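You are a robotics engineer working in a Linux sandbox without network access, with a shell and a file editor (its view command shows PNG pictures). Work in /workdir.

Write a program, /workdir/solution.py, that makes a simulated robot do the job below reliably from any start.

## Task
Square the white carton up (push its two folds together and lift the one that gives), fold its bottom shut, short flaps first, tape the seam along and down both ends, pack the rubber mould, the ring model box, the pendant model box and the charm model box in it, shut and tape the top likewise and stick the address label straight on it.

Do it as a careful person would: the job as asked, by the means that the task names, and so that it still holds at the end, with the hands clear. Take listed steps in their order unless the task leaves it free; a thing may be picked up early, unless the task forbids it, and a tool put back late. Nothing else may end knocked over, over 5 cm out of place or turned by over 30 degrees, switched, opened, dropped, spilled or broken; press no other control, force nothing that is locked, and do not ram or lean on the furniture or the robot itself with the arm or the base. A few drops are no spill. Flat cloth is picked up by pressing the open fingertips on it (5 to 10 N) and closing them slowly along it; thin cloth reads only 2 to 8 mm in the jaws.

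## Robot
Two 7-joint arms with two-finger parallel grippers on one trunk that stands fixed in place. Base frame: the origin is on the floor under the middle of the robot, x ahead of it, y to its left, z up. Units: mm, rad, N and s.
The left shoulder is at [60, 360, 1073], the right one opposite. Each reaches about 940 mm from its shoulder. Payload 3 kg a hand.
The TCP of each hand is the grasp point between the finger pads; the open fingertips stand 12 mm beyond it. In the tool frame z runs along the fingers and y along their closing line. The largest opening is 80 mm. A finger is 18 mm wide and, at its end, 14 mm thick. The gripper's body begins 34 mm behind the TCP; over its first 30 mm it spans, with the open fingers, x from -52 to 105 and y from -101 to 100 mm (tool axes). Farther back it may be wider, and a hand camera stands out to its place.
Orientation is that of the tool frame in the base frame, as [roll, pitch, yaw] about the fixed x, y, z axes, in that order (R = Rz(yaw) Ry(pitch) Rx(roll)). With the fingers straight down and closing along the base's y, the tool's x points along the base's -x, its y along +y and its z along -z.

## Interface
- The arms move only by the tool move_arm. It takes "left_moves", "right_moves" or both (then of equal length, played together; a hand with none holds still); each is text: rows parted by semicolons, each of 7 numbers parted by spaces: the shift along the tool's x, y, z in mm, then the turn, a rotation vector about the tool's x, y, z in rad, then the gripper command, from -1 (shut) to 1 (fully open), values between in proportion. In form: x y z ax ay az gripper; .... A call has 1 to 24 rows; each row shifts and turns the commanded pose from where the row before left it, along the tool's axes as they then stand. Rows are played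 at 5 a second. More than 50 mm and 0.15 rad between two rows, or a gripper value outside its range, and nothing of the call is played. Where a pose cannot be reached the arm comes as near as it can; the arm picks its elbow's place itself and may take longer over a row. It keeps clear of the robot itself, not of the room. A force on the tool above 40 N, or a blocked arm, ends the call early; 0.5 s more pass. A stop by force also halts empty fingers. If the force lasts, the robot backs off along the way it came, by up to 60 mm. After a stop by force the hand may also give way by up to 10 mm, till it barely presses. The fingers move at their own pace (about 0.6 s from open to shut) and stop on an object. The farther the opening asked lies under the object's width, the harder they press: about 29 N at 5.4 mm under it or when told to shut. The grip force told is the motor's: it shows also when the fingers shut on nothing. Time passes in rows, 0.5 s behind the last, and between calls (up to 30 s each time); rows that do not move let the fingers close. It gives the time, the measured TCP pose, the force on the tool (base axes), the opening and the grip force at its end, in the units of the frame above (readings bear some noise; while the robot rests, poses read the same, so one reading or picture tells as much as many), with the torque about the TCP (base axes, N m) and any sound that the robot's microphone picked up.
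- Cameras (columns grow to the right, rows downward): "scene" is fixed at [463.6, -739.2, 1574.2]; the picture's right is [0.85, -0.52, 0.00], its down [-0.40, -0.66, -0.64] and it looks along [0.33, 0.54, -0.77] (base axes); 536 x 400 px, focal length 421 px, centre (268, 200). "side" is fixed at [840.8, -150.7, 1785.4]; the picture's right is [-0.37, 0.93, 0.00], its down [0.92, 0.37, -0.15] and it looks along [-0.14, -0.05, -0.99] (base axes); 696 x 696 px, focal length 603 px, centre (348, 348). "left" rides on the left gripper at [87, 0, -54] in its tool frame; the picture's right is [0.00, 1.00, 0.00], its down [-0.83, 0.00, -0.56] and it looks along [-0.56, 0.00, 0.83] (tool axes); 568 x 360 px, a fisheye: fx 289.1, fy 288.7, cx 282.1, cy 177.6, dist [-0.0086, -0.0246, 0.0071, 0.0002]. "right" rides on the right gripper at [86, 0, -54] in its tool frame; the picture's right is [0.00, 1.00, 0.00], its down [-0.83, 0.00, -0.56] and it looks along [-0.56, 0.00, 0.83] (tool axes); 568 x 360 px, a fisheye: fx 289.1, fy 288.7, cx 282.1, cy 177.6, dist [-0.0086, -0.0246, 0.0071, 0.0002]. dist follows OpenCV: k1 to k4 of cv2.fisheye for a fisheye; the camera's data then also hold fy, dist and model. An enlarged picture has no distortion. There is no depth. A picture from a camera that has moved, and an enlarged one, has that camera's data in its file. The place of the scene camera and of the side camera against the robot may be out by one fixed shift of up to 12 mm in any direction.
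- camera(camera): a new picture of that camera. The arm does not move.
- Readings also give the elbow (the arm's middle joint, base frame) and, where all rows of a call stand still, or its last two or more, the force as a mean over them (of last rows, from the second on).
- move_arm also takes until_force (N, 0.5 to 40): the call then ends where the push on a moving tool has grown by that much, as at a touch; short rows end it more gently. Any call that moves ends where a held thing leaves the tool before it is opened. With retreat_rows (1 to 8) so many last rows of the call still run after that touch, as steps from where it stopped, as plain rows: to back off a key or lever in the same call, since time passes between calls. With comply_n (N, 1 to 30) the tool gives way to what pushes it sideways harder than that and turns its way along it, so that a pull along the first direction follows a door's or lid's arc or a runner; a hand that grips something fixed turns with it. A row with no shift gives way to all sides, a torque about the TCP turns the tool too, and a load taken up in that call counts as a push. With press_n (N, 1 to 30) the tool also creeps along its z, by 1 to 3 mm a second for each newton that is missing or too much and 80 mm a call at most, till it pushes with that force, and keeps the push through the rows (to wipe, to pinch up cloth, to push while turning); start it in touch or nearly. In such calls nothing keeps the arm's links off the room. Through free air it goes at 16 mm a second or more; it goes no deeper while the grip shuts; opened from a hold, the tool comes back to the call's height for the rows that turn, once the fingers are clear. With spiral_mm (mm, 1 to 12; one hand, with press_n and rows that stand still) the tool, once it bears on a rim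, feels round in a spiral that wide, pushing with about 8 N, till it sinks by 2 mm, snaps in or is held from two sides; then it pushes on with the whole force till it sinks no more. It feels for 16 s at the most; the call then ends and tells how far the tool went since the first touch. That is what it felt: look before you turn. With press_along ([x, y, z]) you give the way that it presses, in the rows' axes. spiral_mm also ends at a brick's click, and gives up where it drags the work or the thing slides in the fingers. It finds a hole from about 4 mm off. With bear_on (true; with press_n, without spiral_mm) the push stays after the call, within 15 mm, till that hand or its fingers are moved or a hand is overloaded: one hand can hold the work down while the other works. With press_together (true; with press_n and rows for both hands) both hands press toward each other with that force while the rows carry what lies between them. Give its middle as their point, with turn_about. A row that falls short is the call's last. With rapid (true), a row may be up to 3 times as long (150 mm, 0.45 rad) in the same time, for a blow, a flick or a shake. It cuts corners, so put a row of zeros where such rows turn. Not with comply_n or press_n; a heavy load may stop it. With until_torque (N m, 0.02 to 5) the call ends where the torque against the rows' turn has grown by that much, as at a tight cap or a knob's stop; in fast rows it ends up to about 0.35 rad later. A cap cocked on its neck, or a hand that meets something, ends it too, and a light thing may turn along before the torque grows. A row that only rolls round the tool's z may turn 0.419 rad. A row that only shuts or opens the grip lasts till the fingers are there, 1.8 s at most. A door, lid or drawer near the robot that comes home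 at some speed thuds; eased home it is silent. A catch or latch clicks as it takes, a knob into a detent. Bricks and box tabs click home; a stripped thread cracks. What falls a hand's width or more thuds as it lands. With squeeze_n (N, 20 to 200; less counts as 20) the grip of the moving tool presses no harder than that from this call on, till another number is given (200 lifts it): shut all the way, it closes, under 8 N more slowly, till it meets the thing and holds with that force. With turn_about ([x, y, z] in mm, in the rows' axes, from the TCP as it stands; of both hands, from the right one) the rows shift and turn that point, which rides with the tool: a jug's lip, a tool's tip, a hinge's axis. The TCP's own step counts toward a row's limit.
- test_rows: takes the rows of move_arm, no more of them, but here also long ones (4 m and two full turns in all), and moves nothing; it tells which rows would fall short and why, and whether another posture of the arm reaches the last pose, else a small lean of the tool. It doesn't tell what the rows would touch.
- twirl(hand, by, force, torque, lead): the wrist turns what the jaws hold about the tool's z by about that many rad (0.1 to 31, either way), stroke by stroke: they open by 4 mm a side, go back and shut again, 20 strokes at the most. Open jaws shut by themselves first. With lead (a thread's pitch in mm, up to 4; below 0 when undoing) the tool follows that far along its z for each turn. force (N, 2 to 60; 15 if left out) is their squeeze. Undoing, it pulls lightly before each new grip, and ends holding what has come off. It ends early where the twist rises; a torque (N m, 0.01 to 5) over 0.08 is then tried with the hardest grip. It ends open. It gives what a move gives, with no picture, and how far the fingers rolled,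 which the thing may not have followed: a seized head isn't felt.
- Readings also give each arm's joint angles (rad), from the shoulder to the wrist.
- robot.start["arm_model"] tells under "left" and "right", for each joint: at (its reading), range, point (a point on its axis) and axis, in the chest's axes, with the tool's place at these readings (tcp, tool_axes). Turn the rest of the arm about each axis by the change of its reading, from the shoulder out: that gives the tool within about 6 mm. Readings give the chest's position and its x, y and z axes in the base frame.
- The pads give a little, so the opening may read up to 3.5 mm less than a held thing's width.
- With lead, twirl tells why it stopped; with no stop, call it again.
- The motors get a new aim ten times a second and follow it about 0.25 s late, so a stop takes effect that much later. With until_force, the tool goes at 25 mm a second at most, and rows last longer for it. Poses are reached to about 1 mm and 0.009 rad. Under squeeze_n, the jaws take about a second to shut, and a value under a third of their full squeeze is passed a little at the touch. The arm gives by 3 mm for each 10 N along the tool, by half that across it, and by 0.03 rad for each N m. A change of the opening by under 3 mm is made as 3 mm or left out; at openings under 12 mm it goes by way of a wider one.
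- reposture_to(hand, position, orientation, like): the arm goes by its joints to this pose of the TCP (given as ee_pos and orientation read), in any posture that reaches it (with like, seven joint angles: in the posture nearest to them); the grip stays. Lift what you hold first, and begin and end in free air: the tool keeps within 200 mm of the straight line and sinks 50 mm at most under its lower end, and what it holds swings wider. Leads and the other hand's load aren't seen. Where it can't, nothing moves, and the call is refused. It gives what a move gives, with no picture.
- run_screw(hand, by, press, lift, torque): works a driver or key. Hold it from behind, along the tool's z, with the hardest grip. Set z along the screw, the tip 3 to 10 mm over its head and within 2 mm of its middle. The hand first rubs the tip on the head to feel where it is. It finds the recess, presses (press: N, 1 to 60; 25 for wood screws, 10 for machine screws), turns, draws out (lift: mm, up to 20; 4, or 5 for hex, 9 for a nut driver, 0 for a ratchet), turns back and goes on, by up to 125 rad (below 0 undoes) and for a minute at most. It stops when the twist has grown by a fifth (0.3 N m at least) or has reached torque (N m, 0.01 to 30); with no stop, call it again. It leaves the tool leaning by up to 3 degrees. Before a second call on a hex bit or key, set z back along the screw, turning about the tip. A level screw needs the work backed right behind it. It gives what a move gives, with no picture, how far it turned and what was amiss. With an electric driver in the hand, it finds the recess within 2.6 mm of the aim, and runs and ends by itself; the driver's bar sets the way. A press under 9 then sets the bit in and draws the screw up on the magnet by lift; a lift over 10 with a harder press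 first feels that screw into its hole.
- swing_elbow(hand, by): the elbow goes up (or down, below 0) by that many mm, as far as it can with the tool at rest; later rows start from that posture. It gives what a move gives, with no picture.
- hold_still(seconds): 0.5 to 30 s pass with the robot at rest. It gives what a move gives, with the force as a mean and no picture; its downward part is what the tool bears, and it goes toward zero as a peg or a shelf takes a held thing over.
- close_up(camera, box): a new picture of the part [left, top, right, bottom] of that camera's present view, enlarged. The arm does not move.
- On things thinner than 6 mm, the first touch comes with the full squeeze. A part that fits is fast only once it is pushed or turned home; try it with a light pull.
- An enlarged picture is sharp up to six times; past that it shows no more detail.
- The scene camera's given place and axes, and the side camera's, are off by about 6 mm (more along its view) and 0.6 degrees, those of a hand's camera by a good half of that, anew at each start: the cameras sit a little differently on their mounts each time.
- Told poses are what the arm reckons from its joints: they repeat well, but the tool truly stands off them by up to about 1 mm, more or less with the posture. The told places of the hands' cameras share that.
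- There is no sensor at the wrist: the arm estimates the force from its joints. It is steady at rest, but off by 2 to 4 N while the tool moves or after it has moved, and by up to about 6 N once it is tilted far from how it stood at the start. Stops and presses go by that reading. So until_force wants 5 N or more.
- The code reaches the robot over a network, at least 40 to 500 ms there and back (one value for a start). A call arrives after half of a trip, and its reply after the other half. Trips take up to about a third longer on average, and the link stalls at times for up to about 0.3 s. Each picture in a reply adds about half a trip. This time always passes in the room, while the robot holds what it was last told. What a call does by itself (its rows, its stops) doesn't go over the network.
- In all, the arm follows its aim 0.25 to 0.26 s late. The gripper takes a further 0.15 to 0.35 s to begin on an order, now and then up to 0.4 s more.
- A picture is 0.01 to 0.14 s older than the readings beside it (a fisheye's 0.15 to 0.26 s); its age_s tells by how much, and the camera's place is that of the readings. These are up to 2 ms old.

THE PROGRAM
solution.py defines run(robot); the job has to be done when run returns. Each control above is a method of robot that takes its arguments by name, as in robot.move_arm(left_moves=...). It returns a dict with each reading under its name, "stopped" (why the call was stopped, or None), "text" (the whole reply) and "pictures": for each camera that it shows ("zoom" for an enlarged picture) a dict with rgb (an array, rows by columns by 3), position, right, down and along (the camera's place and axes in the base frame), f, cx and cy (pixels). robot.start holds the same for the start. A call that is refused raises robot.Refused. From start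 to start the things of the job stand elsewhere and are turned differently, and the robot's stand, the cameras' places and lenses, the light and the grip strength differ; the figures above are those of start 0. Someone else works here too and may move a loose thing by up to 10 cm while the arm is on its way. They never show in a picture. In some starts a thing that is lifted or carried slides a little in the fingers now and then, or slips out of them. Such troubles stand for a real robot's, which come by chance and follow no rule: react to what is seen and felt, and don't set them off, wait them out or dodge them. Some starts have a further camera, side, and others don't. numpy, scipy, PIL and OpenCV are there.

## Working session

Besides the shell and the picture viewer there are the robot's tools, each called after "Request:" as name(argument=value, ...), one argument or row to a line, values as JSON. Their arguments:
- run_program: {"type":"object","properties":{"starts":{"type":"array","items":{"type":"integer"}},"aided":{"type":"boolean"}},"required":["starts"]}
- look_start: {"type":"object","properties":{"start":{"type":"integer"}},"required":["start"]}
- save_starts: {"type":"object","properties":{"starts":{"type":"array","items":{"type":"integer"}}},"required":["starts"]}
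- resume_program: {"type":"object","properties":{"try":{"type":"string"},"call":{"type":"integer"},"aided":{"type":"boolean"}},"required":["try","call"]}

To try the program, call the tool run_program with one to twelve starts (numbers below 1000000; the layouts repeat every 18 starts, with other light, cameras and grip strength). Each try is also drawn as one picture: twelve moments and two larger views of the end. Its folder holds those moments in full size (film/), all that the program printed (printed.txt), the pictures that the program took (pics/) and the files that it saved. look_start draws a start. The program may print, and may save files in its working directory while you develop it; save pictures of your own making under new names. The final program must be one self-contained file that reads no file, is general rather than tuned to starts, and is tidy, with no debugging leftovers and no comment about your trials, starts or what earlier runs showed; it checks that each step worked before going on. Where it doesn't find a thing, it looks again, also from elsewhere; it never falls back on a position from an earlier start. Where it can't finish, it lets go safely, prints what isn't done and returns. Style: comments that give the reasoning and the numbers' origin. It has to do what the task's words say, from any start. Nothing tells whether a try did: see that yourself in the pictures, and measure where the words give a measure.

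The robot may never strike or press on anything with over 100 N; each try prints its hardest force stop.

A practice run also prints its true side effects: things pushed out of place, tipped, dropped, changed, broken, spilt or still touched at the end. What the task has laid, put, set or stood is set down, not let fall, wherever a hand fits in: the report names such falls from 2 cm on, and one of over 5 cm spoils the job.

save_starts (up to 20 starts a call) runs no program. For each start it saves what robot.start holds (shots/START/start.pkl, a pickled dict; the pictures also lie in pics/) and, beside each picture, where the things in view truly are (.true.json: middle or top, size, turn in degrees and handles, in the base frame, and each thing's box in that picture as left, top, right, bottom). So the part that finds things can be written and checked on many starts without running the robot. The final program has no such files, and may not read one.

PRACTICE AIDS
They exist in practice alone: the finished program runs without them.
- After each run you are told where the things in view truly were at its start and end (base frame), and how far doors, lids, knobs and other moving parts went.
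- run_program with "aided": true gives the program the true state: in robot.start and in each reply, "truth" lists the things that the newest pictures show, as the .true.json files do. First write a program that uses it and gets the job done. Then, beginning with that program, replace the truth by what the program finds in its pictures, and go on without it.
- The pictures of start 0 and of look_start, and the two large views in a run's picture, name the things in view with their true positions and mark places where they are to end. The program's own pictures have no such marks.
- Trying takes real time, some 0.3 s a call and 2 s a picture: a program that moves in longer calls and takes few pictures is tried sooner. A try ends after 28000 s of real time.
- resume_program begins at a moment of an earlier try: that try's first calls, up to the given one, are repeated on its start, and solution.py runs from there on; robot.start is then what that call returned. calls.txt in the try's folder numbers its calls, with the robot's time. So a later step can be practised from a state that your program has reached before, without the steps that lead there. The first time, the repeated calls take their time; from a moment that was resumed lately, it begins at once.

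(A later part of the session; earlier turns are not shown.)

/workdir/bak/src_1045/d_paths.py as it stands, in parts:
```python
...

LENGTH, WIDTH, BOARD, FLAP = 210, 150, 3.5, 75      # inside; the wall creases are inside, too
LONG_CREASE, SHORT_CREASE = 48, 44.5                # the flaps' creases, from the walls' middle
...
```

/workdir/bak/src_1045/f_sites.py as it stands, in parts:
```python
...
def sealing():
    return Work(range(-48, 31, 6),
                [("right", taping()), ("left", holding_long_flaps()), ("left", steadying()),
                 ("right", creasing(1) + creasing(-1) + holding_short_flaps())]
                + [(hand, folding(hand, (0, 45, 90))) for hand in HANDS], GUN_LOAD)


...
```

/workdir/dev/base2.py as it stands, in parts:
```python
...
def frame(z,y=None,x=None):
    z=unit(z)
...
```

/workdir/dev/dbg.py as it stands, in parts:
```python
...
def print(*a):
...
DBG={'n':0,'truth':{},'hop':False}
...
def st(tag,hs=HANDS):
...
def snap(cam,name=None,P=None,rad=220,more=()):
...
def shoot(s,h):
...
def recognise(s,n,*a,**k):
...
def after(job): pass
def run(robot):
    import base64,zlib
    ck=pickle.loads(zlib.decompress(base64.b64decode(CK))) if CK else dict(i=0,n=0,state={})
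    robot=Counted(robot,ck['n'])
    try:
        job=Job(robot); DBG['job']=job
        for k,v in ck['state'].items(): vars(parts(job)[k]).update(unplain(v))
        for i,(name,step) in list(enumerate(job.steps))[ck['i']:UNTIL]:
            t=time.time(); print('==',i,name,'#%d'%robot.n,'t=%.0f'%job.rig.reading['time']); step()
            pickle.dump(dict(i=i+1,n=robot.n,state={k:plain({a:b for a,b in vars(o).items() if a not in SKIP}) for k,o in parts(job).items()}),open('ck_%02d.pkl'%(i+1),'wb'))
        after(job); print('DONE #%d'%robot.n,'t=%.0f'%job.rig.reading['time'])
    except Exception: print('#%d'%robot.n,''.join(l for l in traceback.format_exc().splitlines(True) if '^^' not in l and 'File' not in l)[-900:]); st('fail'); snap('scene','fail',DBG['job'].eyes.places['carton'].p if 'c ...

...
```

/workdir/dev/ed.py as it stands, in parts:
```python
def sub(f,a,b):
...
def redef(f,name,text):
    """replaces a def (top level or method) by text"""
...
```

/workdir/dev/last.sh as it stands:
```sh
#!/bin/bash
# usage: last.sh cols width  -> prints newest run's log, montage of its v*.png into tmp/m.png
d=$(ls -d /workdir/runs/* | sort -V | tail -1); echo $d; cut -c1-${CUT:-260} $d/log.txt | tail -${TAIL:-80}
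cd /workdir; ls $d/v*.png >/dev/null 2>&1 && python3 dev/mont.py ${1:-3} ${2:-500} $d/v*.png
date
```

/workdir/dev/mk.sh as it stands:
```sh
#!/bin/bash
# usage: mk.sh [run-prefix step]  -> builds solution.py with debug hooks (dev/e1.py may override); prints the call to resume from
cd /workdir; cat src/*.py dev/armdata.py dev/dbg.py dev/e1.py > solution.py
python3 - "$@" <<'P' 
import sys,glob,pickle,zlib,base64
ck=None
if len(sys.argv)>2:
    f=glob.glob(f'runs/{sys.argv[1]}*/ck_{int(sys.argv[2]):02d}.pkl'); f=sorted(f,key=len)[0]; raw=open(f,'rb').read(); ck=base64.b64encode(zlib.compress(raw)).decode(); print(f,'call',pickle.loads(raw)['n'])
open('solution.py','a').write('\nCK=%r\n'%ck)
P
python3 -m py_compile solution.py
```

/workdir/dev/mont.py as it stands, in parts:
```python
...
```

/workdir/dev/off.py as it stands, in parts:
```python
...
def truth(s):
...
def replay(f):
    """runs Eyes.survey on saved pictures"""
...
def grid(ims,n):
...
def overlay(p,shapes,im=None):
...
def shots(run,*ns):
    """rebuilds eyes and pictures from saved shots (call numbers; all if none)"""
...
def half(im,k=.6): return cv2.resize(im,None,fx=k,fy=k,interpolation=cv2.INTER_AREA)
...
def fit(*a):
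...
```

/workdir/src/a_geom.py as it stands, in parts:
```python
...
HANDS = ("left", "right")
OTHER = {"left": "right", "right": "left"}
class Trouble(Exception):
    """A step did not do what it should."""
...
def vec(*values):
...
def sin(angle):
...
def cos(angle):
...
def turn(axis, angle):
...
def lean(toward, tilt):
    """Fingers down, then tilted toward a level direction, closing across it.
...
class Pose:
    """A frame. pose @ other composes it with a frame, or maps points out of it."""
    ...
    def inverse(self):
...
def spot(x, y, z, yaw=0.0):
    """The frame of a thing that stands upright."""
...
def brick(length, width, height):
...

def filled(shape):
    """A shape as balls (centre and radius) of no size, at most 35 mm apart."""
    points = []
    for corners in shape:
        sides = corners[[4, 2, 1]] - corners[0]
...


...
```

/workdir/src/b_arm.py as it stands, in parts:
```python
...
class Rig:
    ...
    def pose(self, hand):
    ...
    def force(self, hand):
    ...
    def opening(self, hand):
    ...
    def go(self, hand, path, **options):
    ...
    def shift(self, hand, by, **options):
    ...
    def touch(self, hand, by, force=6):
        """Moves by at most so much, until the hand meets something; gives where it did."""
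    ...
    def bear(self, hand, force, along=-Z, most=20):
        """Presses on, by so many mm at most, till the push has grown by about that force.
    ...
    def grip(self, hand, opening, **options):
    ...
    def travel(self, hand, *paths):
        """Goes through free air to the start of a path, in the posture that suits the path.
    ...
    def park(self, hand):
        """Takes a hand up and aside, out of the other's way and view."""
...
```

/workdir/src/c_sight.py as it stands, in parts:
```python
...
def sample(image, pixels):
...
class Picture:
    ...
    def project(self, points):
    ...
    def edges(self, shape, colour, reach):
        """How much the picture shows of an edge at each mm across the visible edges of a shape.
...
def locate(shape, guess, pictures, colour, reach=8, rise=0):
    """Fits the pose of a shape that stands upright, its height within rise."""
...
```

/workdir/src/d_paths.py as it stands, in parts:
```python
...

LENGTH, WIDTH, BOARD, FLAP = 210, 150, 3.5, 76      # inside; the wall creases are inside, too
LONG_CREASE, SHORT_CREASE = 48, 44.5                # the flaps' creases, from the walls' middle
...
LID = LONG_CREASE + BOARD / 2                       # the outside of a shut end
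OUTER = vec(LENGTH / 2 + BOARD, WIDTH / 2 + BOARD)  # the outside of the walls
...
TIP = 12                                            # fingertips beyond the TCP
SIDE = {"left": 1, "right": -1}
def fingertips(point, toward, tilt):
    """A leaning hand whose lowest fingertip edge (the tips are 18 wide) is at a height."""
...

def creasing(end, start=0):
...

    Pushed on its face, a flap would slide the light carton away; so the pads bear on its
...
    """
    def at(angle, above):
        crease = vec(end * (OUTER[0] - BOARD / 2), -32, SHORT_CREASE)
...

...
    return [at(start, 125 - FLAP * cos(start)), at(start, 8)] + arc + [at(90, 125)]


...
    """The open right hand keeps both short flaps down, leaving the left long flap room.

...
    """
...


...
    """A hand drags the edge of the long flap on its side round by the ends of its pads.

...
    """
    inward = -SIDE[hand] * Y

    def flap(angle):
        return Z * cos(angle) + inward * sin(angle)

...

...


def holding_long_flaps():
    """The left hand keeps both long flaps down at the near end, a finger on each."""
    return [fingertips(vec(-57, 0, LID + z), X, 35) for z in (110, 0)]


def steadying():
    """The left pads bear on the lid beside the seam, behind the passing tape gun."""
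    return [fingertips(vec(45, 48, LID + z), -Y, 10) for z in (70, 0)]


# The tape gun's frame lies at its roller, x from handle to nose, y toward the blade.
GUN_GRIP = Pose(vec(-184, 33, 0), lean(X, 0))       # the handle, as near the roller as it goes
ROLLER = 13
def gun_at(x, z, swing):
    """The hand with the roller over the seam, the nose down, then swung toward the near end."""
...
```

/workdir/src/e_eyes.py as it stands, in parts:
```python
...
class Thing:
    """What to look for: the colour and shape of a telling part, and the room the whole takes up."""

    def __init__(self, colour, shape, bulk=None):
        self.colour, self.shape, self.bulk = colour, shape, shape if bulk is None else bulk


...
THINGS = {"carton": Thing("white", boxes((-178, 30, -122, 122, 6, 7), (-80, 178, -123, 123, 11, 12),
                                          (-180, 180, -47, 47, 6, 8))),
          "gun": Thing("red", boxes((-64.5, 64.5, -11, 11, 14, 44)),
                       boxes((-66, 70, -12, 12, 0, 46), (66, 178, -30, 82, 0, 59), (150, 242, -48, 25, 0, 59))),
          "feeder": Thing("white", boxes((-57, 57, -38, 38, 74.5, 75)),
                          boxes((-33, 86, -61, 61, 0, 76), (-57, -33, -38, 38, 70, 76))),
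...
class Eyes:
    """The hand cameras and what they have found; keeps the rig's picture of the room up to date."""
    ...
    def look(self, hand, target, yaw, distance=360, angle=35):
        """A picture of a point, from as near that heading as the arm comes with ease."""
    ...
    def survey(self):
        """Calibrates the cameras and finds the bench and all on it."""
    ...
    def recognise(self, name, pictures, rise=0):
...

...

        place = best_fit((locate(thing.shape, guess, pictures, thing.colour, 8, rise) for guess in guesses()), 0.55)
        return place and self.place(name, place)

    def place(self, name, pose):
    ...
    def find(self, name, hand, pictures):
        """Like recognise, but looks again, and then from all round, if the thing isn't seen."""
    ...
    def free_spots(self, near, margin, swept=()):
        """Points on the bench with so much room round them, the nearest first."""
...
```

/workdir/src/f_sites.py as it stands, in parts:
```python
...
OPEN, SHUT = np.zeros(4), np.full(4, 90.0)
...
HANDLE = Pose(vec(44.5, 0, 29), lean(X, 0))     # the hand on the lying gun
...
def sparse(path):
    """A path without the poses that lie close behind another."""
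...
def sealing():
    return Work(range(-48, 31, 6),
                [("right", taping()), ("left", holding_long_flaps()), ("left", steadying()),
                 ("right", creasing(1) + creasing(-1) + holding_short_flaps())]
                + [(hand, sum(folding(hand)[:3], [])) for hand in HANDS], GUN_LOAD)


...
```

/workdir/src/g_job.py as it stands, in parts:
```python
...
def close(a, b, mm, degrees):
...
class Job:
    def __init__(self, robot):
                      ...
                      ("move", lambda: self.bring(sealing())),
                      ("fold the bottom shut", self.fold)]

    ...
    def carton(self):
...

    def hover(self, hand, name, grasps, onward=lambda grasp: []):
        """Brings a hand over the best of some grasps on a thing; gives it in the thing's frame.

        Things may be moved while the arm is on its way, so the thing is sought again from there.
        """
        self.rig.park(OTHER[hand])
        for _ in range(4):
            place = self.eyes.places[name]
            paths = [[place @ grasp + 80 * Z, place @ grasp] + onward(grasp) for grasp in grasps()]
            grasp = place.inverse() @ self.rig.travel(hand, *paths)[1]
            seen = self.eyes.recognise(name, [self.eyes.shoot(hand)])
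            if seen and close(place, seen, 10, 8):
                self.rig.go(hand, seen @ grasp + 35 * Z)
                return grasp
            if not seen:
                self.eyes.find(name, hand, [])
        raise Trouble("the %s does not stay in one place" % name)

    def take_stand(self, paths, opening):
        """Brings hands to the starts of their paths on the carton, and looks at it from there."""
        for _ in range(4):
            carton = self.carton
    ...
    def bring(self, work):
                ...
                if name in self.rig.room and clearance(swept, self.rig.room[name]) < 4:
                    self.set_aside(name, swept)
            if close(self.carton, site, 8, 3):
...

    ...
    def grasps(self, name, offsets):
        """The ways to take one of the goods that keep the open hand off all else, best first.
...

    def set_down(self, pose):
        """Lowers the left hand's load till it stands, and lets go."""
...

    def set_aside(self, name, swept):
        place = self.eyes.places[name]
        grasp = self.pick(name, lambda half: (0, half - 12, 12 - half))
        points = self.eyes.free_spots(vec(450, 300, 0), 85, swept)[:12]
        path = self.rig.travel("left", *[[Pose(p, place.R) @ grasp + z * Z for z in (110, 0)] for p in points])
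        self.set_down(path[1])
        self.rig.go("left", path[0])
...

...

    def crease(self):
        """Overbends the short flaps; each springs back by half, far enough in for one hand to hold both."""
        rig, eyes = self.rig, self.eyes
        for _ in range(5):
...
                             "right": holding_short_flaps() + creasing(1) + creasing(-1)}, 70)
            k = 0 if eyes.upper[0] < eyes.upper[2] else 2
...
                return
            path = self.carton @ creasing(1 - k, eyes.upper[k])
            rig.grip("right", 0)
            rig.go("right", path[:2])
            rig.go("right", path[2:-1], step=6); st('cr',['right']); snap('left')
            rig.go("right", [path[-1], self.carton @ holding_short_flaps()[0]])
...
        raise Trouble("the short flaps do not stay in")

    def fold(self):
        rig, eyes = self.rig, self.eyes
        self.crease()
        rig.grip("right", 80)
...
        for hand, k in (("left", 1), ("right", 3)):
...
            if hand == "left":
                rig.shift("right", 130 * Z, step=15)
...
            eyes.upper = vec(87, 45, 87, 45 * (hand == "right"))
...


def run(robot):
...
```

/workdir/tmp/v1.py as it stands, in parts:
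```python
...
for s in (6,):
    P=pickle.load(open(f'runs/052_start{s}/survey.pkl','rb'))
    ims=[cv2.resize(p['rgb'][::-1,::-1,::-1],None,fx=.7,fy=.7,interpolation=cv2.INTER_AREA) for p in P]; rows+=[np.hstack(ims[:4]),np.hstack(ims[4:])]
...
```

```bash
cd /workdir && CUT=200 dev/last.sh 4 380
```

```text
/workdir/runs/065_start0
== 6 fold the bottom shut #176 t=270
  see carton #187 [ 621.2 -141.2  862.5] -24.1 moved 3.0 0.2 q97/1 sk84.6 [-0.  1. 45. -1.] TRUE [ 621.8 -141.   864. ] y-24.0 sk[84.9] fb-2 lb45 
cr t=296 r p[ 661.9 -192.   907.2] F[ 0.5 -0.5  3.8] o0.0
  T  carton [607, -219, 864] y-26.0 t90 Kbf=-1 fbf=-1 ftf=1 lbf=67 lw=87.4 rbf=104
  see carton #200 [ 641.4 -152.4  862.5] -26.2 moved 23.1 2.1 q97/1 sk86.0 [56.  1. 46. -1.] TRUE [ 642. -153.  864.] y-26.0 sk[86.0] Kb-1 fb-1 ft1 lb46 rb56 
  see carton #206 [ 641.3 -152.5  862.5] -26.1 moved 0.2 0.1 q98/1 sk85.7 [56.  0. 46. -1.] TRUE [ 642. -153.  864.] y-26.0 sk[86.0] Kb-1 fb-1 ft1 lb46 rb56 
cr t=318 r p[ 575.9 -154.4  906. ] F[4.4 0.  4.7] o0.0
  T  carton [579, -209, 864] y-28.0 t90 Kbf=-1 fbf=-1 ftf=1 lbf=105 lw=87.3 rbf=67
  see carton #219 [ 619.  -141.8  862.5] -27.4 moved 24.8 1.4 q98/1 sk86.0 [53.  0. 65. -1.] TRUE [ 619.5 -142.   864. ] y-28.0 sk[86.6] Kb-1 fb-1 lb65 rb52 
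  see carton #225 [ 618.4 -141.7  862.5] -27.7 moved 0.5 0.2 q95/1 sk86.2 [53.  1. 65. -1.] TRUE [ 619.5 -142.   864. ] y-28.0 sk[86.6] Kb-1 fb-1 lb65 rb52 
hold t=335 l p[ 704.2   22.9 1092.8] F[-0.2 -0.8 -0.6] o70.0 | r p[ 600.1 -175.6  911. ] F[0.  1.9 5.9] o80.0
  T v01_hold carton [591, -220, 864] y-28.0 t90 Kbf=-2 fbf=-1 ftf=2 lbf=106 lw=87.4 rbf=100
40 t=342 l p[ 637.6 -104.7  976.9] F[1.5 0.3 5.9] o70.0 | r p[ 599.5 -176.7  910.5] F[0.  0.8 5.2] o80.0
  T v02_f40 carton [590, -221, 864] y-28.0 t90 Kbf=36 fbf=-1 ftf=3 lbf=107 lw=87.4 rbf=100
95 t=348 l p[ 627.4 -125.3  928.2] F[-0.6 -1.8  8.7] o70.1 | r p[ 553.3 -265.3 1079. ] F[ 1.3 -0.2 -1.3] o80.0
  T v03_f95 carton [591, -221, 864] y-28.0 t90 Kbf=90 Ktf=3 fbf=-1 lbf=90 lw=87.4 rbf=90
  see carton #241 [ 626.6 -155.9  862.5] -28.0 moved 16.4 0.3 q95/1 sk87.1 [87. 41. 87.  4.] TRUE [ 628.  -156.5  864. ] y-28.0 sk[87.4] Kb44 Kt1 fb-1 ft1 lb84 rb89 
  see carton #244 [ 626.  -155.9  862.5] -28.9 moved 0.6 0.9 q94/1 sk87.4 [86. 42. 87.  3.] TRUE [ 628.  -156.5  864. ] y-28.0 sk[87.4] Kb44 Kt1 fb-1 ft1 lb84 rb89 
40 t=365 l p[ 704.2   23.6 1093.6] F[-0.4 -0.5 -1.9] o70.0 | r p[ 607.  -190.6  979.4] F[ 0.5  4.8 12.5] o69.8
  T v04_f40 carton [584, -232, 863] y-28.0 t90 Kbf=38 fbf=27 ftf=8 lbf=85 lw=89.4 rbf=86
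95 t=368 l p[ 704.3   23.6 1093.6] F[ 0.5 -0.3 -1.2] o70.0 | r p[ 618.  -171.8  926.6] F[ 3.8  3.6 11.8] o70.0
  T v05_f95 carton [570, -258, 862] y-29.0 t89 Kbf=38 fbf=66 ftf=12 lbf=88 lw=89 rbf=88
  see carton #252 [ 614.3 -176.4  862.5] -29.5 moved 23.6 0.6 q98/1 sk87.9 [86. 36. 87. 29.] TRUE [ 615.5 -176.8  864. ] y-29.0 sk[88.9] Kb38 fb31 lb86 rb87 
DONE #252 t=372
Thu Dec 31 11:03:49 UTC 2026
```

```bash
cd /workdir
python3 - <<'P'
exec(open('dev/ed.py').read())
sub('d','210, 150, 3.5, 75 ','210, 150, 3.5, 76 ')
redef('d','creasing','''
def creasing(end, start=0):
    """The right hand folds a short flap (end: 1 far, -1 near) in from some angle to past level.

    Pushed on its face, a flap would slide the light carton away; so the pads bear on its
    edge and drag that round. The right long flap stands between palm and camera, and the
    camera's stalk over it limits the depth.
    """
    def at(angle, above):
        crease = vec(end * (OUTER[0] - BOARD / 2), -32, SHORT_CREASE)
        return fingertips(crease + FLAP * vec(-end * sin(angle), 0, cos(angle)) + above * Z, Y, -8)

    arc = [at(a, np.interp(a, [0, 50], [-6, -2])) for a in np.linspace(start, 103, 24)]
    return [at(start, 125 - FLAP * cos(start)), at(start, 8)] + arc + [at(90, 125)]
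''')
redef('d','holding_short_flaps','''
def holding_short_flaps(gap=0):
    """The open right hand keeps both short flaps down, leaving the left long flap room.

    It comes down astride the gap between their edges, and follows the higher edge inward.
    """
    return [fingertips(vec(x * gap, y, SHORT_CREASE + z), Y, -8)
            for x, y, z in ((0, -32, 190), (1, -32, 95), (1, -34, 48), (-1.5, -38, 20), (-2, -42, -14))]
''')
redef('d','folding','''
def folding(hand, start=0):
    """A hand drags the edge of the long flap on its side round by the ends of its pads.

    It comes from outside and nudges the carton by 5 mm, so that the edge is sure to lie amid
    the pads. Then it presses by 7 mm, which makes 13 N. Past 45 degrees the lower rim of the
    fingertips takes over, on the flap's face. Gives approach, both halves of the fold, and
    the way back as the flap springs up.
    """
    inward = -SIDE[hand] * Y

    def flap(angle):
        return Z * cos(angle) + inward * sin(angle)

    def at(angle, beyond=-7, short=0):
        crease = LONG_CREASE * Z + (5 - short - OUTER[1] + BOARD / 2) * inward
        rolled_on = np.interp(angle, [45, 90], [0, 1]) * Z - 9 * (flap(max(angle, 45)) - flap(45))
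        return Pose(crease + (FLAP + 1 + beyond) * flap(angle) + rolled_on, lean(inward, 45)).back(TIP + 1)

    return ([at(-30, 125), at(start, 40, 20), at(start, 0, 20), at(start, 0)],
            [at(a) for a in np.linspace(start, 40, 10)], [at(a) for a in range(45, 96, 5)],
            [at(a, -5) for a in range(90, 39, -10)] + [at(30, 45), at(-30, 125)])
''')
sub('f','folding(hand, (0, 45, 90))','sum(folding(hand)[:3], [])')
redef('g','crease','''
    def crease(self):
        """Overbends the short flaps; each springs back by half, far enough in for one hand to hold both."""
        rig, eyes = self.rig, self.eyes
        for _ in range(5):
            self.take_stand({"left": sum(folding("left"), []),
                             "right": holding_short_flaps() + creasing(1) + creasing(-1)}, 70)
            k = 0 if eyes.upper[0] < eyes.upper[2] else 2
            if eyes.upper[k] > 49:
                return
            path = self.carton @ creasing(1 - k, eyes.upper[k])
            rig.grip("right", 0)
            rig.go("right", path[:2])
            rig.go("right", path[2:-1], step=6); st('cr',['right']); snap('left')
            rig.go("right", [path[-1], self.carton @ holding_short_flaps()[0]])
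            eyes.upper = np.where(np.arange(4) == k, 65, eyes.upper)
        raise Trouble("the short flaps do not stay in")
''')
redef('g','fold','''
    def fold(self):
        rig, eyes = self.rig, self.eyes
        self.crease()
        rig.grip("right", 80)
        gap = FLAP * (sin(eyes.upper[2]) - sin(eyes.upper[0])) / 2
        rig.go("right", self.carton @ holding_short_flaps(gap), step=12); st('hold'); snap('left','hold')
        for hand, k in (("left", 1), ("right", 3)):
            approach, first, second, back = self.carton @ list(folding(hand, eyes.upper[k]))
            rig.go(hand, approach[1:-1], step=25)
            rig.go(hand, approach[-1:] + first[:1], step=5); st('0',[hand]); snap('left')
            rig.go(hand, first[1:5], step=5); st('18',[hand]); snap('left')
            rig.go(hand, first[5:], step=5); st('40',[hand]); snap('left','f40')
            if hand == "left":
                rig.shift("right", 130 * Z, step=15)
                rig.shift("right", self.carton.R @ vec(0, -100, 40))
            rig.go(hand, second, step=8); st('95',[hand]); snap('left','f95')
            rig.go(hand, back)
            eyes.upper = vec(87, 45, 87, 45 * (hand == "right"))
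            eyes.place("carton", self.carton)
            self.take_stand({hand: sum(folding(hand), []) for hand in HANDS}, 70)
''')
P
cat > dev/e1.py <<'P'
_fold=Job.fold
def fold(s): s.eyes.place('carton',s.carton+Z); _fold(s)
Job.fold=fold
P
dev/mk.sh 063 6
```

```text
runs/063_start0/ck_06.pkl call 176
```

Request:
resume_program(
  try="063_start0",
  call=176,
  aided=true,
)

```text
start 0: the program ran to its end; ended at 373 s after 82 calls; force stops 0; side effects: none; picture: runs/066_start0/film.png
truly, at the start (base frame, mm): white carton middle [691.0, -287.0, 742.0], turned -70.0 degrees; rubber mould middle [670.0, 6.0, 750.0], turned 47.0 degrees; white carton inside top [652.0, -302.0, 818.0], turned -70.0 degrees; ring model box middle [591.0, -114.0, 758.0], turned 56.0 degrees; pendant model box middle [572.0, 30.0, 755.0], turned -119.0 degrees; charm model box middle [727.0, 161.0, 755.0], turned -25.0 degrees; address label middle [805.0, -32.0, 815.0], turned -98.0 degrees; white carton left bottom flap middle [604.0, -287.0, 748.0], turned to 0.0 degrees (shut 90.0, open 0.0); white carton front bottom flap middle [610.0, -317.0, 742.0], turned to 0.0 degrees (shut 90.0, open 0.0); white carton left wall middle [681.0, -259.0, 748.0], turned to 2.0 degrees (shut 90.0, open 0.0); white carton back bottom flap middle [662.0, -458.0, 751.0], turned to 0.0 degrees (shut 90.0, open 0.0); label feeder middle [831.0, -36.0, 777.0], turned -98.0 degrees; white carton left top flap middle [758.0, -230.0, 748.0], turned to 0.0 degrees (shut 90.0, open 0.0); white carton back wall middle [743.0, -428.0, 751.0], turned to 178.0 degrees (shut 90.0, open 0.0); white carton front top flap middle [772.0, -257.0, 742.0], turned to 0.0 degrees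 (shut 90.0, open 0.0); covering rubber slab middle [725.0, 500.0, 745.0], turned -90.0 degrees
truly, at the end (base frame, mm): white carton middle [590.0, -213.0, 864.0], turned -28.0 degrees; rubber mould middle [670.0, 6.0, 750.0], turned 47.0 degrees; white carton inside top [626.0, -145.0, 906.0], turned -28.0 degrees; ring model box middle [582.0, 171.0, 758.0], turned 57.0 degrees; pendant model box middle [572.0, 30.0, 755.0], turned -119.0 degrees; charm model box middle [727.0, 161.0, 755.0], turned -25.0 degrees; address label middle [805.0, -32.0, 815.0], turned -98.0 degrees; white carton back bottom flap middle [653.0, -99.0, 942.0], turned to 39.2 degrees (shut 90.0, open 0.0); white carton front bottom flap middle [603.0, -189.0, 939.0], turned to 45.3 degrees (shut 90.0, open 0.0); white carton back wall middle [664.0, -78.0, 864.0], turned to 91.1 degrees (shut 90.0, open 0.0); white carton right bottom flap middle [688.0, -177.0, 910.0], turned to 87.0 degrees (shut 90.0, open 0.0); white carton left bottom flap middle [566.0, -114.0, 910.0], turned to 87.5 degrees (shut 90.0, open 0.0); white carton left wall middle [532.0, -95.0, 864.0], turned to 88.9 degrees (shut 90.0, open 0.0); white carton right wall middle [722.0, -195.0, 864.0], turned to 88.9 degrees (shut 90.0, open 0.0); white carton back top flap middle [663.0, -78.0, 778.0], turned to 1.0 degrees (shut 90.0, open 0.0); white carton front top flap middle [590.0, -213.0, 778.0], turned to -0.1 degrees (shut 90.0, open 0.0)
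truly, parts that move: white carton left bottom flap turns from 90 (shut) to 0 (open) degrees: 0 at the start, 0 to 107.9 on the way, 87.5 at the end; white carton front bottom flap turns from 90 (shut) to 0 (open) degrees: 0 at the start, -1.7 to 90.3 on the way, 45.3 at the end; white carton left wall turns from 90 (shut) to 0 (open) degrees: 2 at the start, 2 to 89.7 on the way, 88.9 at the end; white carton back bottom flap turns from 90 (shut) to 0 (open) degrees: 0 at the start, -1.5 to 90.3 on the way, 39.2 at the end; white carton left top flap turns from 90 (shut) to 0 (open) degrees: 0 at the start, 0 to 0 on the way, 0 at the end; white carton back wall turns from 90 (shut) to 0 (open) degrees: 178 at the start, 90.3 to 178 on the way, 91.1 at the end; white carton front top flap turns from 90 (shut) to 0 (open) degrees: 0 at the start, -3 to 2.5 on the way, -0.1 at the end; white carton right bottom flap turns from 90 (shut) to 0 (open) degrees: -0 at the start, -0 to 106.1 on the way, 87 at the end
```

```bash
cd /workdir && CUT=200 dev/last.sh 4 380
```

```text
/workdir/runs/066_start0
== 6 fold the bottom shut #176 t=270
  see carton #187 [ 621.5 -141.1  863.5] -24.0 moved 3.3 0.1 q98/1 sk84.5 [ 1.  1. 45. -1.] TRUE [ 621.8 -141.   864. ] y-24.0 sk[84.9] fb-2 lb45 
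cr t=294 r p[ 640.  -181.8  904.6] F[ 0.1 -0.1  3.9] o0.0
  T  carton [587, -211, 864] y-27.0 t90 Kbf=-2 fbf=-1 ftf=2 lbf=69 lw=87.3 rbf=106
  see carton #200 [ 623.9 -146.1  863.5] -26.4 moved 5.5 2.4 q98/1 sk85.8 [58. -0. 46. -1.] TRUE [ 624.5 -146.5  864. ] y-26.0 sk[86.1] Kb-2 fb-1 ft1 lb46 rb57 
cr t=311 r p[ 581.8 -157.5  904.8] F[-2.7  0.7  7.4] o0.0
  T  carton [586, -212, 864] y-27.0 t90 Kbf=-1 fbf=-2 ftf=1 lbf=105 lw=87.3 rbf=67
  see carton #213 [ 623.4 -144.6  863.5] -26.9 moved 1.6 0.5 q98/1 sk86.2 [54. -0. 64. -1.] TRUE [ 624.  -144.5  864. ] y-27.0 sk[86.6] Kb-1 fb-2 lb65 rb53 
hold t=324 l p[ 704.9   17.5 1096. ] F[ 0.  -0.2 -2.5] o70.0 | r p[ 598.6 -176.4  910.1] F[-1.1  1.2  6.8] o80.0
  T v01_hold carton [589, -217, 864] y-27.0 t90 Kbf=-2 fbf=-1 ftf=2 lbf=107 lw=87.4 rbf=101
0 t=328 l p[660.4 -71.1 995.6] F[1.5 0.4 7.9] o70.0
  T  carton [589, -217, 864] y-27.0 t90 Kbf=2 fbf=-1 ftf=2 lbf=108 lw=87.4 rbf=101
18 t=330 l p[651.1 -89.1 992. ] F[0.7 3.  7.5] o70.1
  T  carton [589, -218, 864] y-27.0 t90 Kbf=17 fbf=-1 ftf=2 lbf=108 lw=87.4 rbf=101
40 t=333 l p[ 639.4 -111.4  976.9] F[1.1 1.1 5.4] o70.0
  T v02_f40 carton [589, -217, 864] y-27.0 t90 Kbf=40 fbf=-1 ftf=2 lbf=108 lw=87.4 rbf=101
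95 t=339 l p[ 629.  -132.1  928.3] F[-2.1  0.7  9.3] o70.1
  T v03_f95 carton [589, -218, 864] y-27.0 t90 Kbf=90 Ktf=1 fbf=-1 ftf=1 lbf=90 lw=87.4 rbf=90
  see carton #236 [ 623.8 -154.6  863.5] -27.1 moved 10.1 0.2 q98/1 sk86.1 [87. 42. 87.  1.] TRUE [ 626.  -152.5  864. ] y-27.0 sk[87.4] Kb44 fb-1 ft2 lb84 rb89 
  see carton #242 [ 624.  -154.8  863.5] -27.1 moved 0.3 0.1 q97/1 sk86.0 [87. 42. 87.  2.] TRUE [ 626.  -152.5  864. ] y-27.0 sk[87.4] Kb44 fb-1 ft2 lb84 rb89 
0 t=358 r p[ 588.4 -225.6  995.9] F[ 1.   2.7 12.3] o70.0
  T  carton [589, -216, 864] y-27.0 t90 Kbf=43 fbf=2 lbf=84 lw=87.5 rbf=88
18 t=360 r p[ 597.6 -208.5  992.6] F[ 0.5  2.1 15.4] o70.0
  T  carton [591, -213, 864] y-28.0 t90 Kbf=40 fbf=14 ftf=-3 lbf=84 lw=88.5 rbf=88
40 t=363 r p[ 608.7 -187.8  976.8] F[0.7 1.  6.5] o70.1
  T v04_f40 carton [591, -212, 864] y-28.0 t90 Kbf=39 fbf=36 ftf=-3 lbf=86 lw=89.7 rbf=86
95 t=366 r p[ 618.6 -168.1  928. ] F[ 4.4  2.3 12.3] o69.8
  T v05_f95 carton [589, -215, 864] y-28.0 t90 Kbf=39 fbf=90 lbf=90 lw=89.5 rbf=90
  see carton #258 [ 625.5 -145.6  863.5] -28.0 moved 9.3 1.0 q97/1 sk87.7 [87. 38. 86. 45.] TRUE [ 627.  -145.2  864. ] y-28.0 sk[88.9] Kb39 Kt1 fb45 lb88 rb87 
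DONE #258 t=372
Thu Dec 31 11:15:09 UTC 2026
```

```bash
cd /workdir; python3 - <<'P'
exec(open('dev/ed.py').read())
sub('d','''            [at(a) for a in np.linspace(start, 40, 10)], [at(a) for a in range(45, 96, 5)],
            [at(a, -5) for a in range(90, 39, -10)] + [at(30, 45), at(-30, 125)])''','''            [at(*k) for k in np.linspace((start, -7), (40, -9), 10)], [at(a, -9) for a in range(45, 96, 5)],
            [at(a, -8) for a in range(90, 39, -10)] + [at(30, 45), at(-30, 125)])''')
sub('d','def at(angle, beyond=-7, short=0):','def at(angle, beyond, short=0):')
redef('d','holding_long_flaps','''
def holding_long_flaps():
    """The left hand keeps both long flaps down at the near end, a finger on each."""
    return [fingertips(vec(-57, 0, LID + z), X, 35) for z in (190, 70, 0)]
''')
redef('d','steadying','''
def steadying():
    """The left hand gives way to the tape gun, then bears on the lid behind it, beside the seam."""
    return [fingertips(vec(-65, 0, LID + 70), X, 35), fingertips(vec(-40, 190, LID + 90), turn(Z, -40) @ X, 20)] + [
        fingertips(vec(60, y, LID + z), -Y, 10) for y, z in ((150, 60), (55, 30), (55, 3))]
''')
redef('d','taping','''
def taping():
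    """Parts of the gun's way: to the far wall, up it, along the seam, down the near wall, cut, away.

    The tape sticks where the roller presses with 4 N. That takes 8 mm of the wrist's give
    on the walls and 4 mm on the lid; at the corners the roller eases off, lest it catch
    under the flaps' edges. For the cut the gun swings back till its blade meets the wall.
    """
    wall = OUTER[0] + ROLLER
    return [[gun_at(*k) for k in part] for part in (
        ((wall + 20, 110, 25), (wall + 15, 30, 38), (wall + 12, -55, 38)),
        ((wall - 7, -55, 38), (wall - 6, -12, 38), (wall - 3, 5, 36), (114, 11, 33), (108, 12, 30), (100, 10, 25),
         (90, 8, 20), (40, 8, 15)),
        ((-20, 9, 0), (-98, 9, -15)),
        ((-108, 10, -18), (-117, 8, -42), (2 - wall, 0, -62), (8 - wall, -10, -70), (9 - wall, -58, -70)),
        ((7 - wall, -58, -40), (5 - wall, -58, -34)),
        ((-wall - 25, -58, -34), (-wall - 25, 70, -20)))]
''')
sub('f','("right", taping())','("right", sum(taping(), []))')
redef('g','pick','''
    def pick(self, hand, name, grasps, opening, squeeze):
        """Lifts a thing by one of some grasps(); gives the hand's pose in the thing's frame."""
        rig, thing = self.rig, THINGS[name]
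        for _ in range(4):
            rig.grip(hand, opening)
            grasp = self.hover(hand, name, grasps)
            if not rig.go(hand, self.eyes.places[name] @ grasp, until_force=7):
                rig.grip(hand, 0, squeeze_n=squeeze)
            rig.shift(hand, 130 * Z, step=25)
            if abs(rig.opening(hand) - np.ptp(thing.shape @ grasp.R[:, 1])) < 7:
                rig.load[hand] = filled(grasp.inverse() @ thing.bulk)
                del rig.room[name]
                return grasp
        raise Trouble("the %s could not be picked up" % name)
''')
redef('g','set_down','''
    def set_down(self, hand, pose):
        """Lowers a hand's load till it stands, and lets go."""
        rig = self.rig
        rig.go(hand, pose + 8 * Z, step=25)
        rig.touch(hand, -20 * Z, 5)
        rig.grip(hand, min(rig.opening(hand) + 14, 80))
        rig.load[hand] = None

    def put(self, hand, name, grasp, places):
        """Stands the held thing at the best of some places on the bench."""
        path = self.rig.travel(hand, *[[place @ grasp + z * Z for z in (110, 0)] for place in places])
        self.set_down(hand, path[1])
        self.rig.go(hand, path[0])
        self.eyes.place(name, path[1] @ grasp.inverse())
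        self.eyes.find(name, hand, [self.eyes.shoot(hand)])
''')
redef('g','set_aside','''
    def set_aside(self, name, swept):
        R = self.eyes.places[name].R
        grasp = self.pick("left", name, lambda: self.grasps(name, lambda half: (0, half - 12, 12 - half)), 80, 20)
        self.put("left", name, grasp, [Pose(p, R) for p in self.eyes.free_spots(vec(450, 300, 0), 85, swept)[:12]])
''')
sub('g','''

def run(robot):''','''
    def take_gun(self):
        rig = self.rig
        self.pick("right", "gun", lambda: [HANDLE], 60, 200)
        rig.travel("right", self.carton @ sparse(sum(taping(), [])))
        self.take_stand({"left": holding_long_flaps() + steadying()}, 70)

    def tape(self):
        rig, eyes = self.rig, self.eyes
        carton = self.carton
        approach, far, seam, near, cut, away = carton @ taping()
        hold, steady = carton @ holding_long_flaps(), carton @ steadying()
        rig.go("left", hold[1])
        rig.go("left", hold[2], step=10); st('hold'); snap('left','hold')
        rig.go("right", approach, step=25); gr('free')
        for p in far: rig.go("right", p, step=6); gr('far')
        rig.go("left", steady[:3], step=25); snap('left','far')
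        for p in seam: rig.go("right", p, step=8); gr('seam')
        rig.grip("left", 50)
        rig.go("left", steady[3:], step=20)
        rig.bear("left", 12); snap('left','pin')
        for p in near: rig.go("right", p, step=6); gr('near')
        for p in cut: rig.go("right", p, step=8, rest=2); gr('cut')
        rig.go("right", away, step=15)
        rig.go("left", steady[:1:-1], step=25)
        eyes.upper = SHUT
        eyes.place("carton", carton)
        self.put("right", "gun", HANDLE, [eyes.places["gun"]])
        for h,a in (("left",-35),("right",140)):
            eyes.recognise("carton",[eyes.look(h,self.carton.p,self.carton.yaw+a,380,50)]); snap(h,'res',self.carton.p,150)


def run(robot):''')
sub('g','''("fold the bottom shut", self.fold)]''','''("fold the bottom shut", self.fold),
                      ("gun", self.take_gun),
                      ("tape the bottom", self.tape)]''')
open('dev/dbg.py','a').write('''
def gr(tag):
    rig=DBG['rig']; c=DBG['job'].carton; f=lambda P:c.inverse()@P@GUN_GRIP.inverse(); a,m=f(rig.aim['right']),f(rig.pose('right'))
    print(tag,'aim',(a.p-LID*Z).round(),'dev',(m.p-a.p).round(1),'sw %.0f'%np.degrees(np.arctan2(-m.R[0,0],-m.R[2,0])),'F',(rig.force('right')@c.R).round(1),'o%.1f'%rig.opening('right'),'L',(rig.force('left')@c.R).round())
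''')
P
echo "" > dev/e1.py; dev/mk.sh 066 7
```

```text
runs/066_start0/ck_07.pkl call 258
```

Request:
resume_program(
  try="066_start0",
  call=258,
  aided=true,
)

```text
start 0: the program ran to its end; ended at 407 s after 25 calls; force stops 0; side effects: none; picture: runs/067_start0/film.png
truly, at the start (base frame, mm): white carton middle [691.0, -287.0, 742.0], turned -70.0 degrees; rubber mould middle [670.0, 6.0, 750.0], turned 47.0 degrees; white carton inside top [652.0, -302.0, 818.0], turned -70.0 degrees; ring model box middle [591.0, -114.0, 758.0], turned 56.0 degrees; pendant model box middle [572.0, 30.0, 755.0], turned -119.0 degrees; charm model box middle [727.0, 161.0, 755.0], turned -25.0 degrees; address label middle [805.0, -32.0, 815.0], turned -98.0 degrees; white carton left bottom flap middle [604.0, -287.0, 748.0], turned to 0.0 degrees (shut 90.0, open 0.0); white carton front bottom flap middle [610.0, -317.0, 742.0], turned to 0.0 degrees (shut 90.0, open 0.0); white carton left wall middle [681.0, -259.0, 748.0], turned to 2.0 degrees (shut 90.0, open 0.0); white carton back bottom flap middle [662.0, -458.0, 751.0], turned to 0.0 degrees (shut 90.0, open 0.0); label feeder middle [831.0, -36.0, 777.0], turned -98.0 degrees; white carton left top flap middle [758.0, -230.0, 748.0], turned to 0.0 degrees (shut 90.0, open 0.0); white carton back wall middle [743.0, -428.0, 751.0], turned to 178.0 degrees (shut 90.0, open 0.0); white carton front top flap middle [772.0, -257.0, 742.0], turned to 0.0 degrees (shut 90.0, open 0.0); covering rubber slab middle [725.0, 500.0, 745.0], turned -90.0 degrees
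truly, at the end (base frame, mm): white carton middle [590.0, -213.0, 864.0], turned -28.0 degrees; rubber mould middle [670.0, 6.0, 750.0], turned 47.0 degrees; white carton inside top [626.0, -145.0, 906.0], turned -28.0 degrees; ring model box middle [582.0, 171.0, 758.0], turned 57.0 degrees; pendant model box middle [572.0, 30.0, 755.0], turned -119.0 degrees; charm model box middle [727.0, 161.0, 755.0], turned -25.0 degrees; address label middle [805.0, -32.0, 815.0], turned -98.0 degrees; red tape gun middle [685.0, -714.0, 769.0], turned 19.0 degrees
truly, parts that move: white carton left bottom flap turns from 90 (shut) to 0 (open) degrees: 0 at the start, 0 to 107.9 on the way, 87.5 at the end; white carton front bottom flap turns from 90 (shut) to 0 (open) degrees: 0 at the start, -1.7 to 90.3 on the way, 45.3 at the end; white carton left wall turns from 90 (shut) to 0 (open) degrees: 2 at the start, 2 to 89.7 on the way, 88.9 at the end; white carton back bottom flap turns from 90 (shut) to 0 (open) degrees: 0 at the start, -1.5 to 90.3 on the way, 39.2 at the end; white carton left top flap turns from 90 (shut) to 0 (open) degrees: 0 at the start, 0 to 0 on the way, 0 at the end; white carton back wall turns from 90 (shut) to 0 (open) degrees: 178 at the start, 90.3 to 178 on the way, 91.1 at the end; white carton front top flap turns from 90 (shut) to 0 (open) degrees: 0 at the start, -3 to 2.5 on the way, -0.1 at the end; white carton right bottom flap turns from 90 (shut) to 0 (open) degrees: -0 at the start, -0 to 106.1 on the way, 87 at the end
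```

```bash
cd /workdir && CUT=200 dev/last.sh 3 420
```

```text
/workdir/runs/067_start0
== 7 gun #258 t=373
  see gun #266 [ 641.4 -745.9  739.5] 19.4 moved 37.5 0.6 q59/5 
  see gun #269 None  q44/5 
  see gun #272 [ 609.8 -757.8  739.5] 19.6 moved 33.8 0.2 q80/2 
  see gun #275 [ 643.7 -744.9  739.5] 19.4 moved 36.3 0.2 q55/5 
  see gun #278 None  q42/5 
  see gun #281 [ 610.1 -757.4  739.5] 19.8 moved 35.9 0.4 q80/2 
#281 Traceback (most recent call last):
    t=time.time(); print('==',i,name,'#%d'%robot.n,'t=%.0f'%job.rig.reading['time']); step()
    self.pick("right", "gun", lambda: [HANDLE], 60, 200)
    grasp = self.hover(hand, name, grasps)
    raise Trouble("the %s does not stay in one place" % name)
<run_path>.Trouble: the gun does not stay in one place

fail t=404 l p[ 419.9  380.3 1180.7] F[ 1.  -0.1 -0.1] o70.0 | r p[ 552.6 -744.4 1064.3] F[ 0.2  0.7 -2.1] o60.0
  T v01_fail carton [590, -213, 864] y-28.0 t90
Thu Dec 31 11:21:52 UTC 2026
```

```bash
cd /workdir && cat > tmp/g.py <<'P'
exec(open('/workdir/dev/off.py').read())
e,ps=shots('067',266,272)
G=spot(609.8,-757.8,739.5,19.6)
ims=[]
for p in ps:
    ims.append(half(np.ascontiguousarray(overlay(p,[G@THINGS['gun'].shape])),.9)); print(p.truth.get('red tape gun'))
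p=ps[1]
for z in (44,58):
    g=np.dstack(np.mgrid[100:-68:-1/3,-80:172+90:1/3])[...,::-1]; g=np.insert(g,2,z,axis=2)
    im=sample(p.rgb,p.project(G@g))[:,:,::-1]; im=cv2.resize(im,(756,371)); ims.append(np.vstack([im,np.zeros((504-371,756,3),np.uint8)]))
grid(ims,2)
P
python3 tmp/g.py
```

```text
{'name': 'red tape gun', 'centre': [685.0, -714.0, 769.0], 'size': [307.0, 125.0, 58.0], 'yaw': 19.0, 'tilt': 0, 'foot_top_z': [740.0, 798.0], 'handles': [[603.0, -762.0, 769.0]]}
{'name': 'red tape gun', 'centre': [685.0, -714.0, 769.0], 'size': [307.0, 125.0, 58.0], 'yaw': 19.0, 'tilt': 0, 'foot_top_z': [740.0, 798.0], 'handles': [[603.0, -762.0, 769.0]]}
```

View /workdir/tmp/m.png

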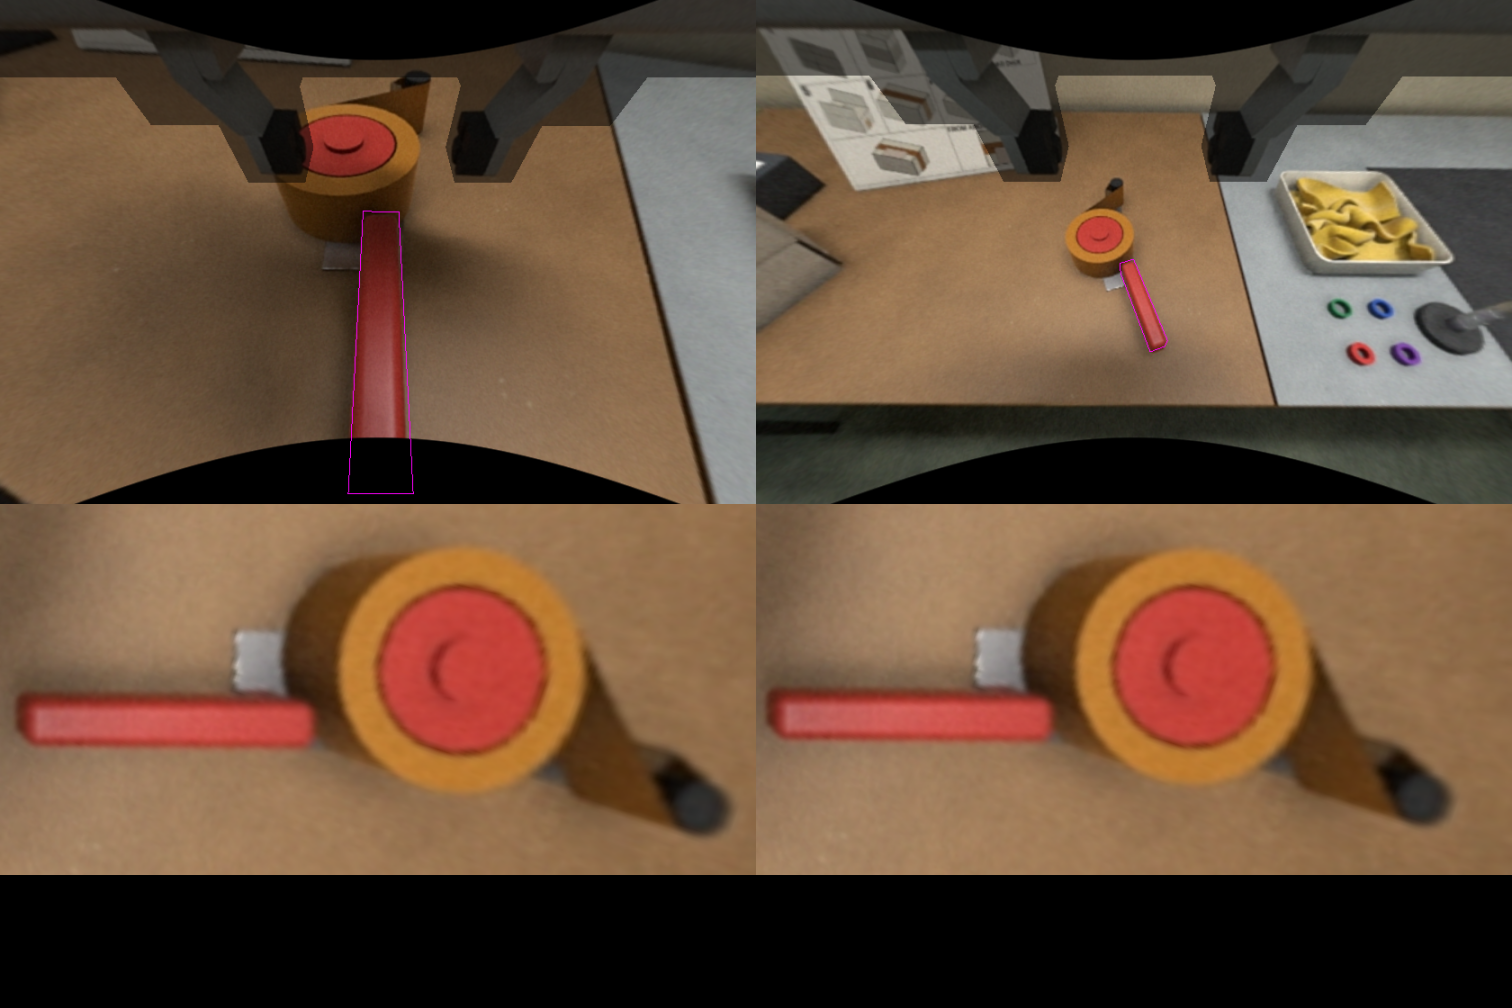

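```bash
cd /workdir && python3 - <<'P'
exec(open('dev/ed.py').read())
sub('a','''def filled(shape):''','''def disc(radius):
    """A twelve-sided plate, as six strips across it."""
    return np.vstack([spot(0, 0, -1, yaw) @ brick(2 * radius, 0.536 * radius, 1) for yaw in range(0, 180, 30)])


def filled(shape):''')
P
cat > tmp/g.py <<'P'
exec(open('/workdir/dev/off.py').read())
e,ps=shots('067',266,269,272,275)
G=spot(685,-714,740,19.3)@spot(-90,-19,0); print(G.p)
for r in (34,35,36): print(r,fit(lambda v:G@spot(*v)@disc(r),vec(124,28,54),vec(4,4,4),ps,'red'))
print(locate(THINGS['gun'].shape,G,ps,'red',4,3)[0].p)
import os
for s in (0,2,3,5,6,7):
    D=pickle.load(open(f'runs/052_start{s}/survey.pkl','rb'))
    ee,T=None,None
    keep=[]
    _f=Eyes.furnish
    def f(self,p,*a,**k): keep[:]=p; self.places={'a':spot(0,0,741)}; self.front,self.left,self.right=300,300,-800
    Eyes.furnish=f
    ee,T=replay(f'runs/052_start{s}/survey.pkl'); t=[v for k,v in T.items() if 'gun' in k][0]
    G=spot(*t['centre'][:2],740,t['yaw'])@spot(-90,-19,0)
    H=locate(THINGS['gun'].shape,G,keep,'red',4,4)
    print(s,(G.inverse()@H[0]).p,(G.inverse()@H[0]).yaw,H[1],fit(lambda v:G@spot(*v)@disc(35),vec(124,28,54),vec(4,4,4),keep,'red'))
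P
export OMP_NUM_THREADS=1; time python3 tmp/g.py
```

```text
[ 606.34 -761.68  740.  ]
34 (array([114.16,  27.27,  62.14]), np.float64(0.7534246575342466))
35 (array([116.84,  27.9 ,  60.16]), np.float64(0.7808219178082192))
36 (array([119.65,  28.6 ,  58.19]), np.float64(0.8611111111111112))
[ 609.5  -757.14  738.12]
0 [ 1.91  1.94 -0.49] 1.5153180056629485 0.8787878787878788 (array([122.98,  34.44,  52.82]), np.float64(0.5579710144927537))
2 [1.55 1.19 2.  ] 0.6955110774304347 0.7605633802816901 (array([125.51,  32.12,  53.51]), np.float64(0.5740740740740741))
3 [ 2.47 -0.24 -1.  ] 0.23865018954793682 0.8873239436619719 (array([125.39,  22.74,  45.46]), np.float64(0.5436241610738255))
5 [ 3.77  1.49 -0.06] 0.45286258867699275 0.8676470588235294 (array([125.99,  28.02,  48.82]), np.float64(0.6219512195121951))
6 [ 4.07  2.54 -0.23] 1.7951283018760775 0.676923076923077 (array([125.7 ,  36.24,  53.7 ]), np.float64(0.49635036496350365))Traceback (most recent call last):
  File "/workdir/tmp/g.py", line 14, in <module>
    ee,T=replay(f'runs/052_start{s}/survey.pkl'); t=[v for k,v in T.items() if 'gun' in k][0]
                                                    ~~~~~~~~~~~~~~~~~~~~~~~~~~~~~~~~~~~~~~^^^
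IndexError: list index out of range

real	0m23.073s
user	0m23.382s
sys	0m1.602s
```

```bash
cd /workdir && python3 - <<'P'
exec(open('dev/ed.py').read())
sub('e','''    """What to look for: the colour and shape of a telling part, and the room the whole takes up."""

    def __init__(self, colour, shape, bulk=None):
        self.colour, self.shape, self.bulk = colour, shape, shape if bulk is None else bulk
''','''    """What to look for: the colour and shape of a telling part, any further part of that colour,
    and the room that the whole takes up."""

    def __init__(self, colour, shape, bulk=None, further=()):
        self.colour, self.shape, self.bulk = colour, shape, shape if bulk is None else bulk
        self.coloured = np.array([*shape, *further])
''')
sub('e','''(150, 242, -48, 25, 0, 59))),''','''(150, 242, -48, 25, 0, 59)),
                       spot(120.5, 27.5, 57) @ disc(36)),''')
sub('e','locate(thing.shape, guess','locate(thing.coloured, guess')
redef('g','hover','''
    def hover(self, hand, name, grasps, onward=lambda grasp: []):
        """Brings a hand over the best of some grasps on a thing; gives it in the thing's frame.

        Things may be moved while the arm is on its way, so the hand stops short, where its
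        camera sees the whole thing, and seeks it again.
        """
        self.rig.park(OTHER[hand])
        for _ in range(4):
            place = self.eyes.places[name]
            paths = [place @ [grasp + 45 * grasp.R[:, 0] * (1, 1, 0) + 100 * Z, grasp] + onward(grasp)
                     for grasp in grasps()]
            grasp = place.inverse() @ self.rig.travel(hand, *paths)[1]
            seen = self.eyes.recognise(name, [self.eyes.shoot(hand)])
            if seen and close(place, seen, 10, 8):
                self.rig.go(hand, [seen @ grasp + z * Z for z in (80, 35)])
                return grasp
            if not seen:
                self.eyes.find(name, hand, [])
        raise Trouble("the %s does not stay in one place" % name)
''')
P
dev/mk.sh 066 7
```

```text
runs/066_start0/ck_07.pkl call 258
```

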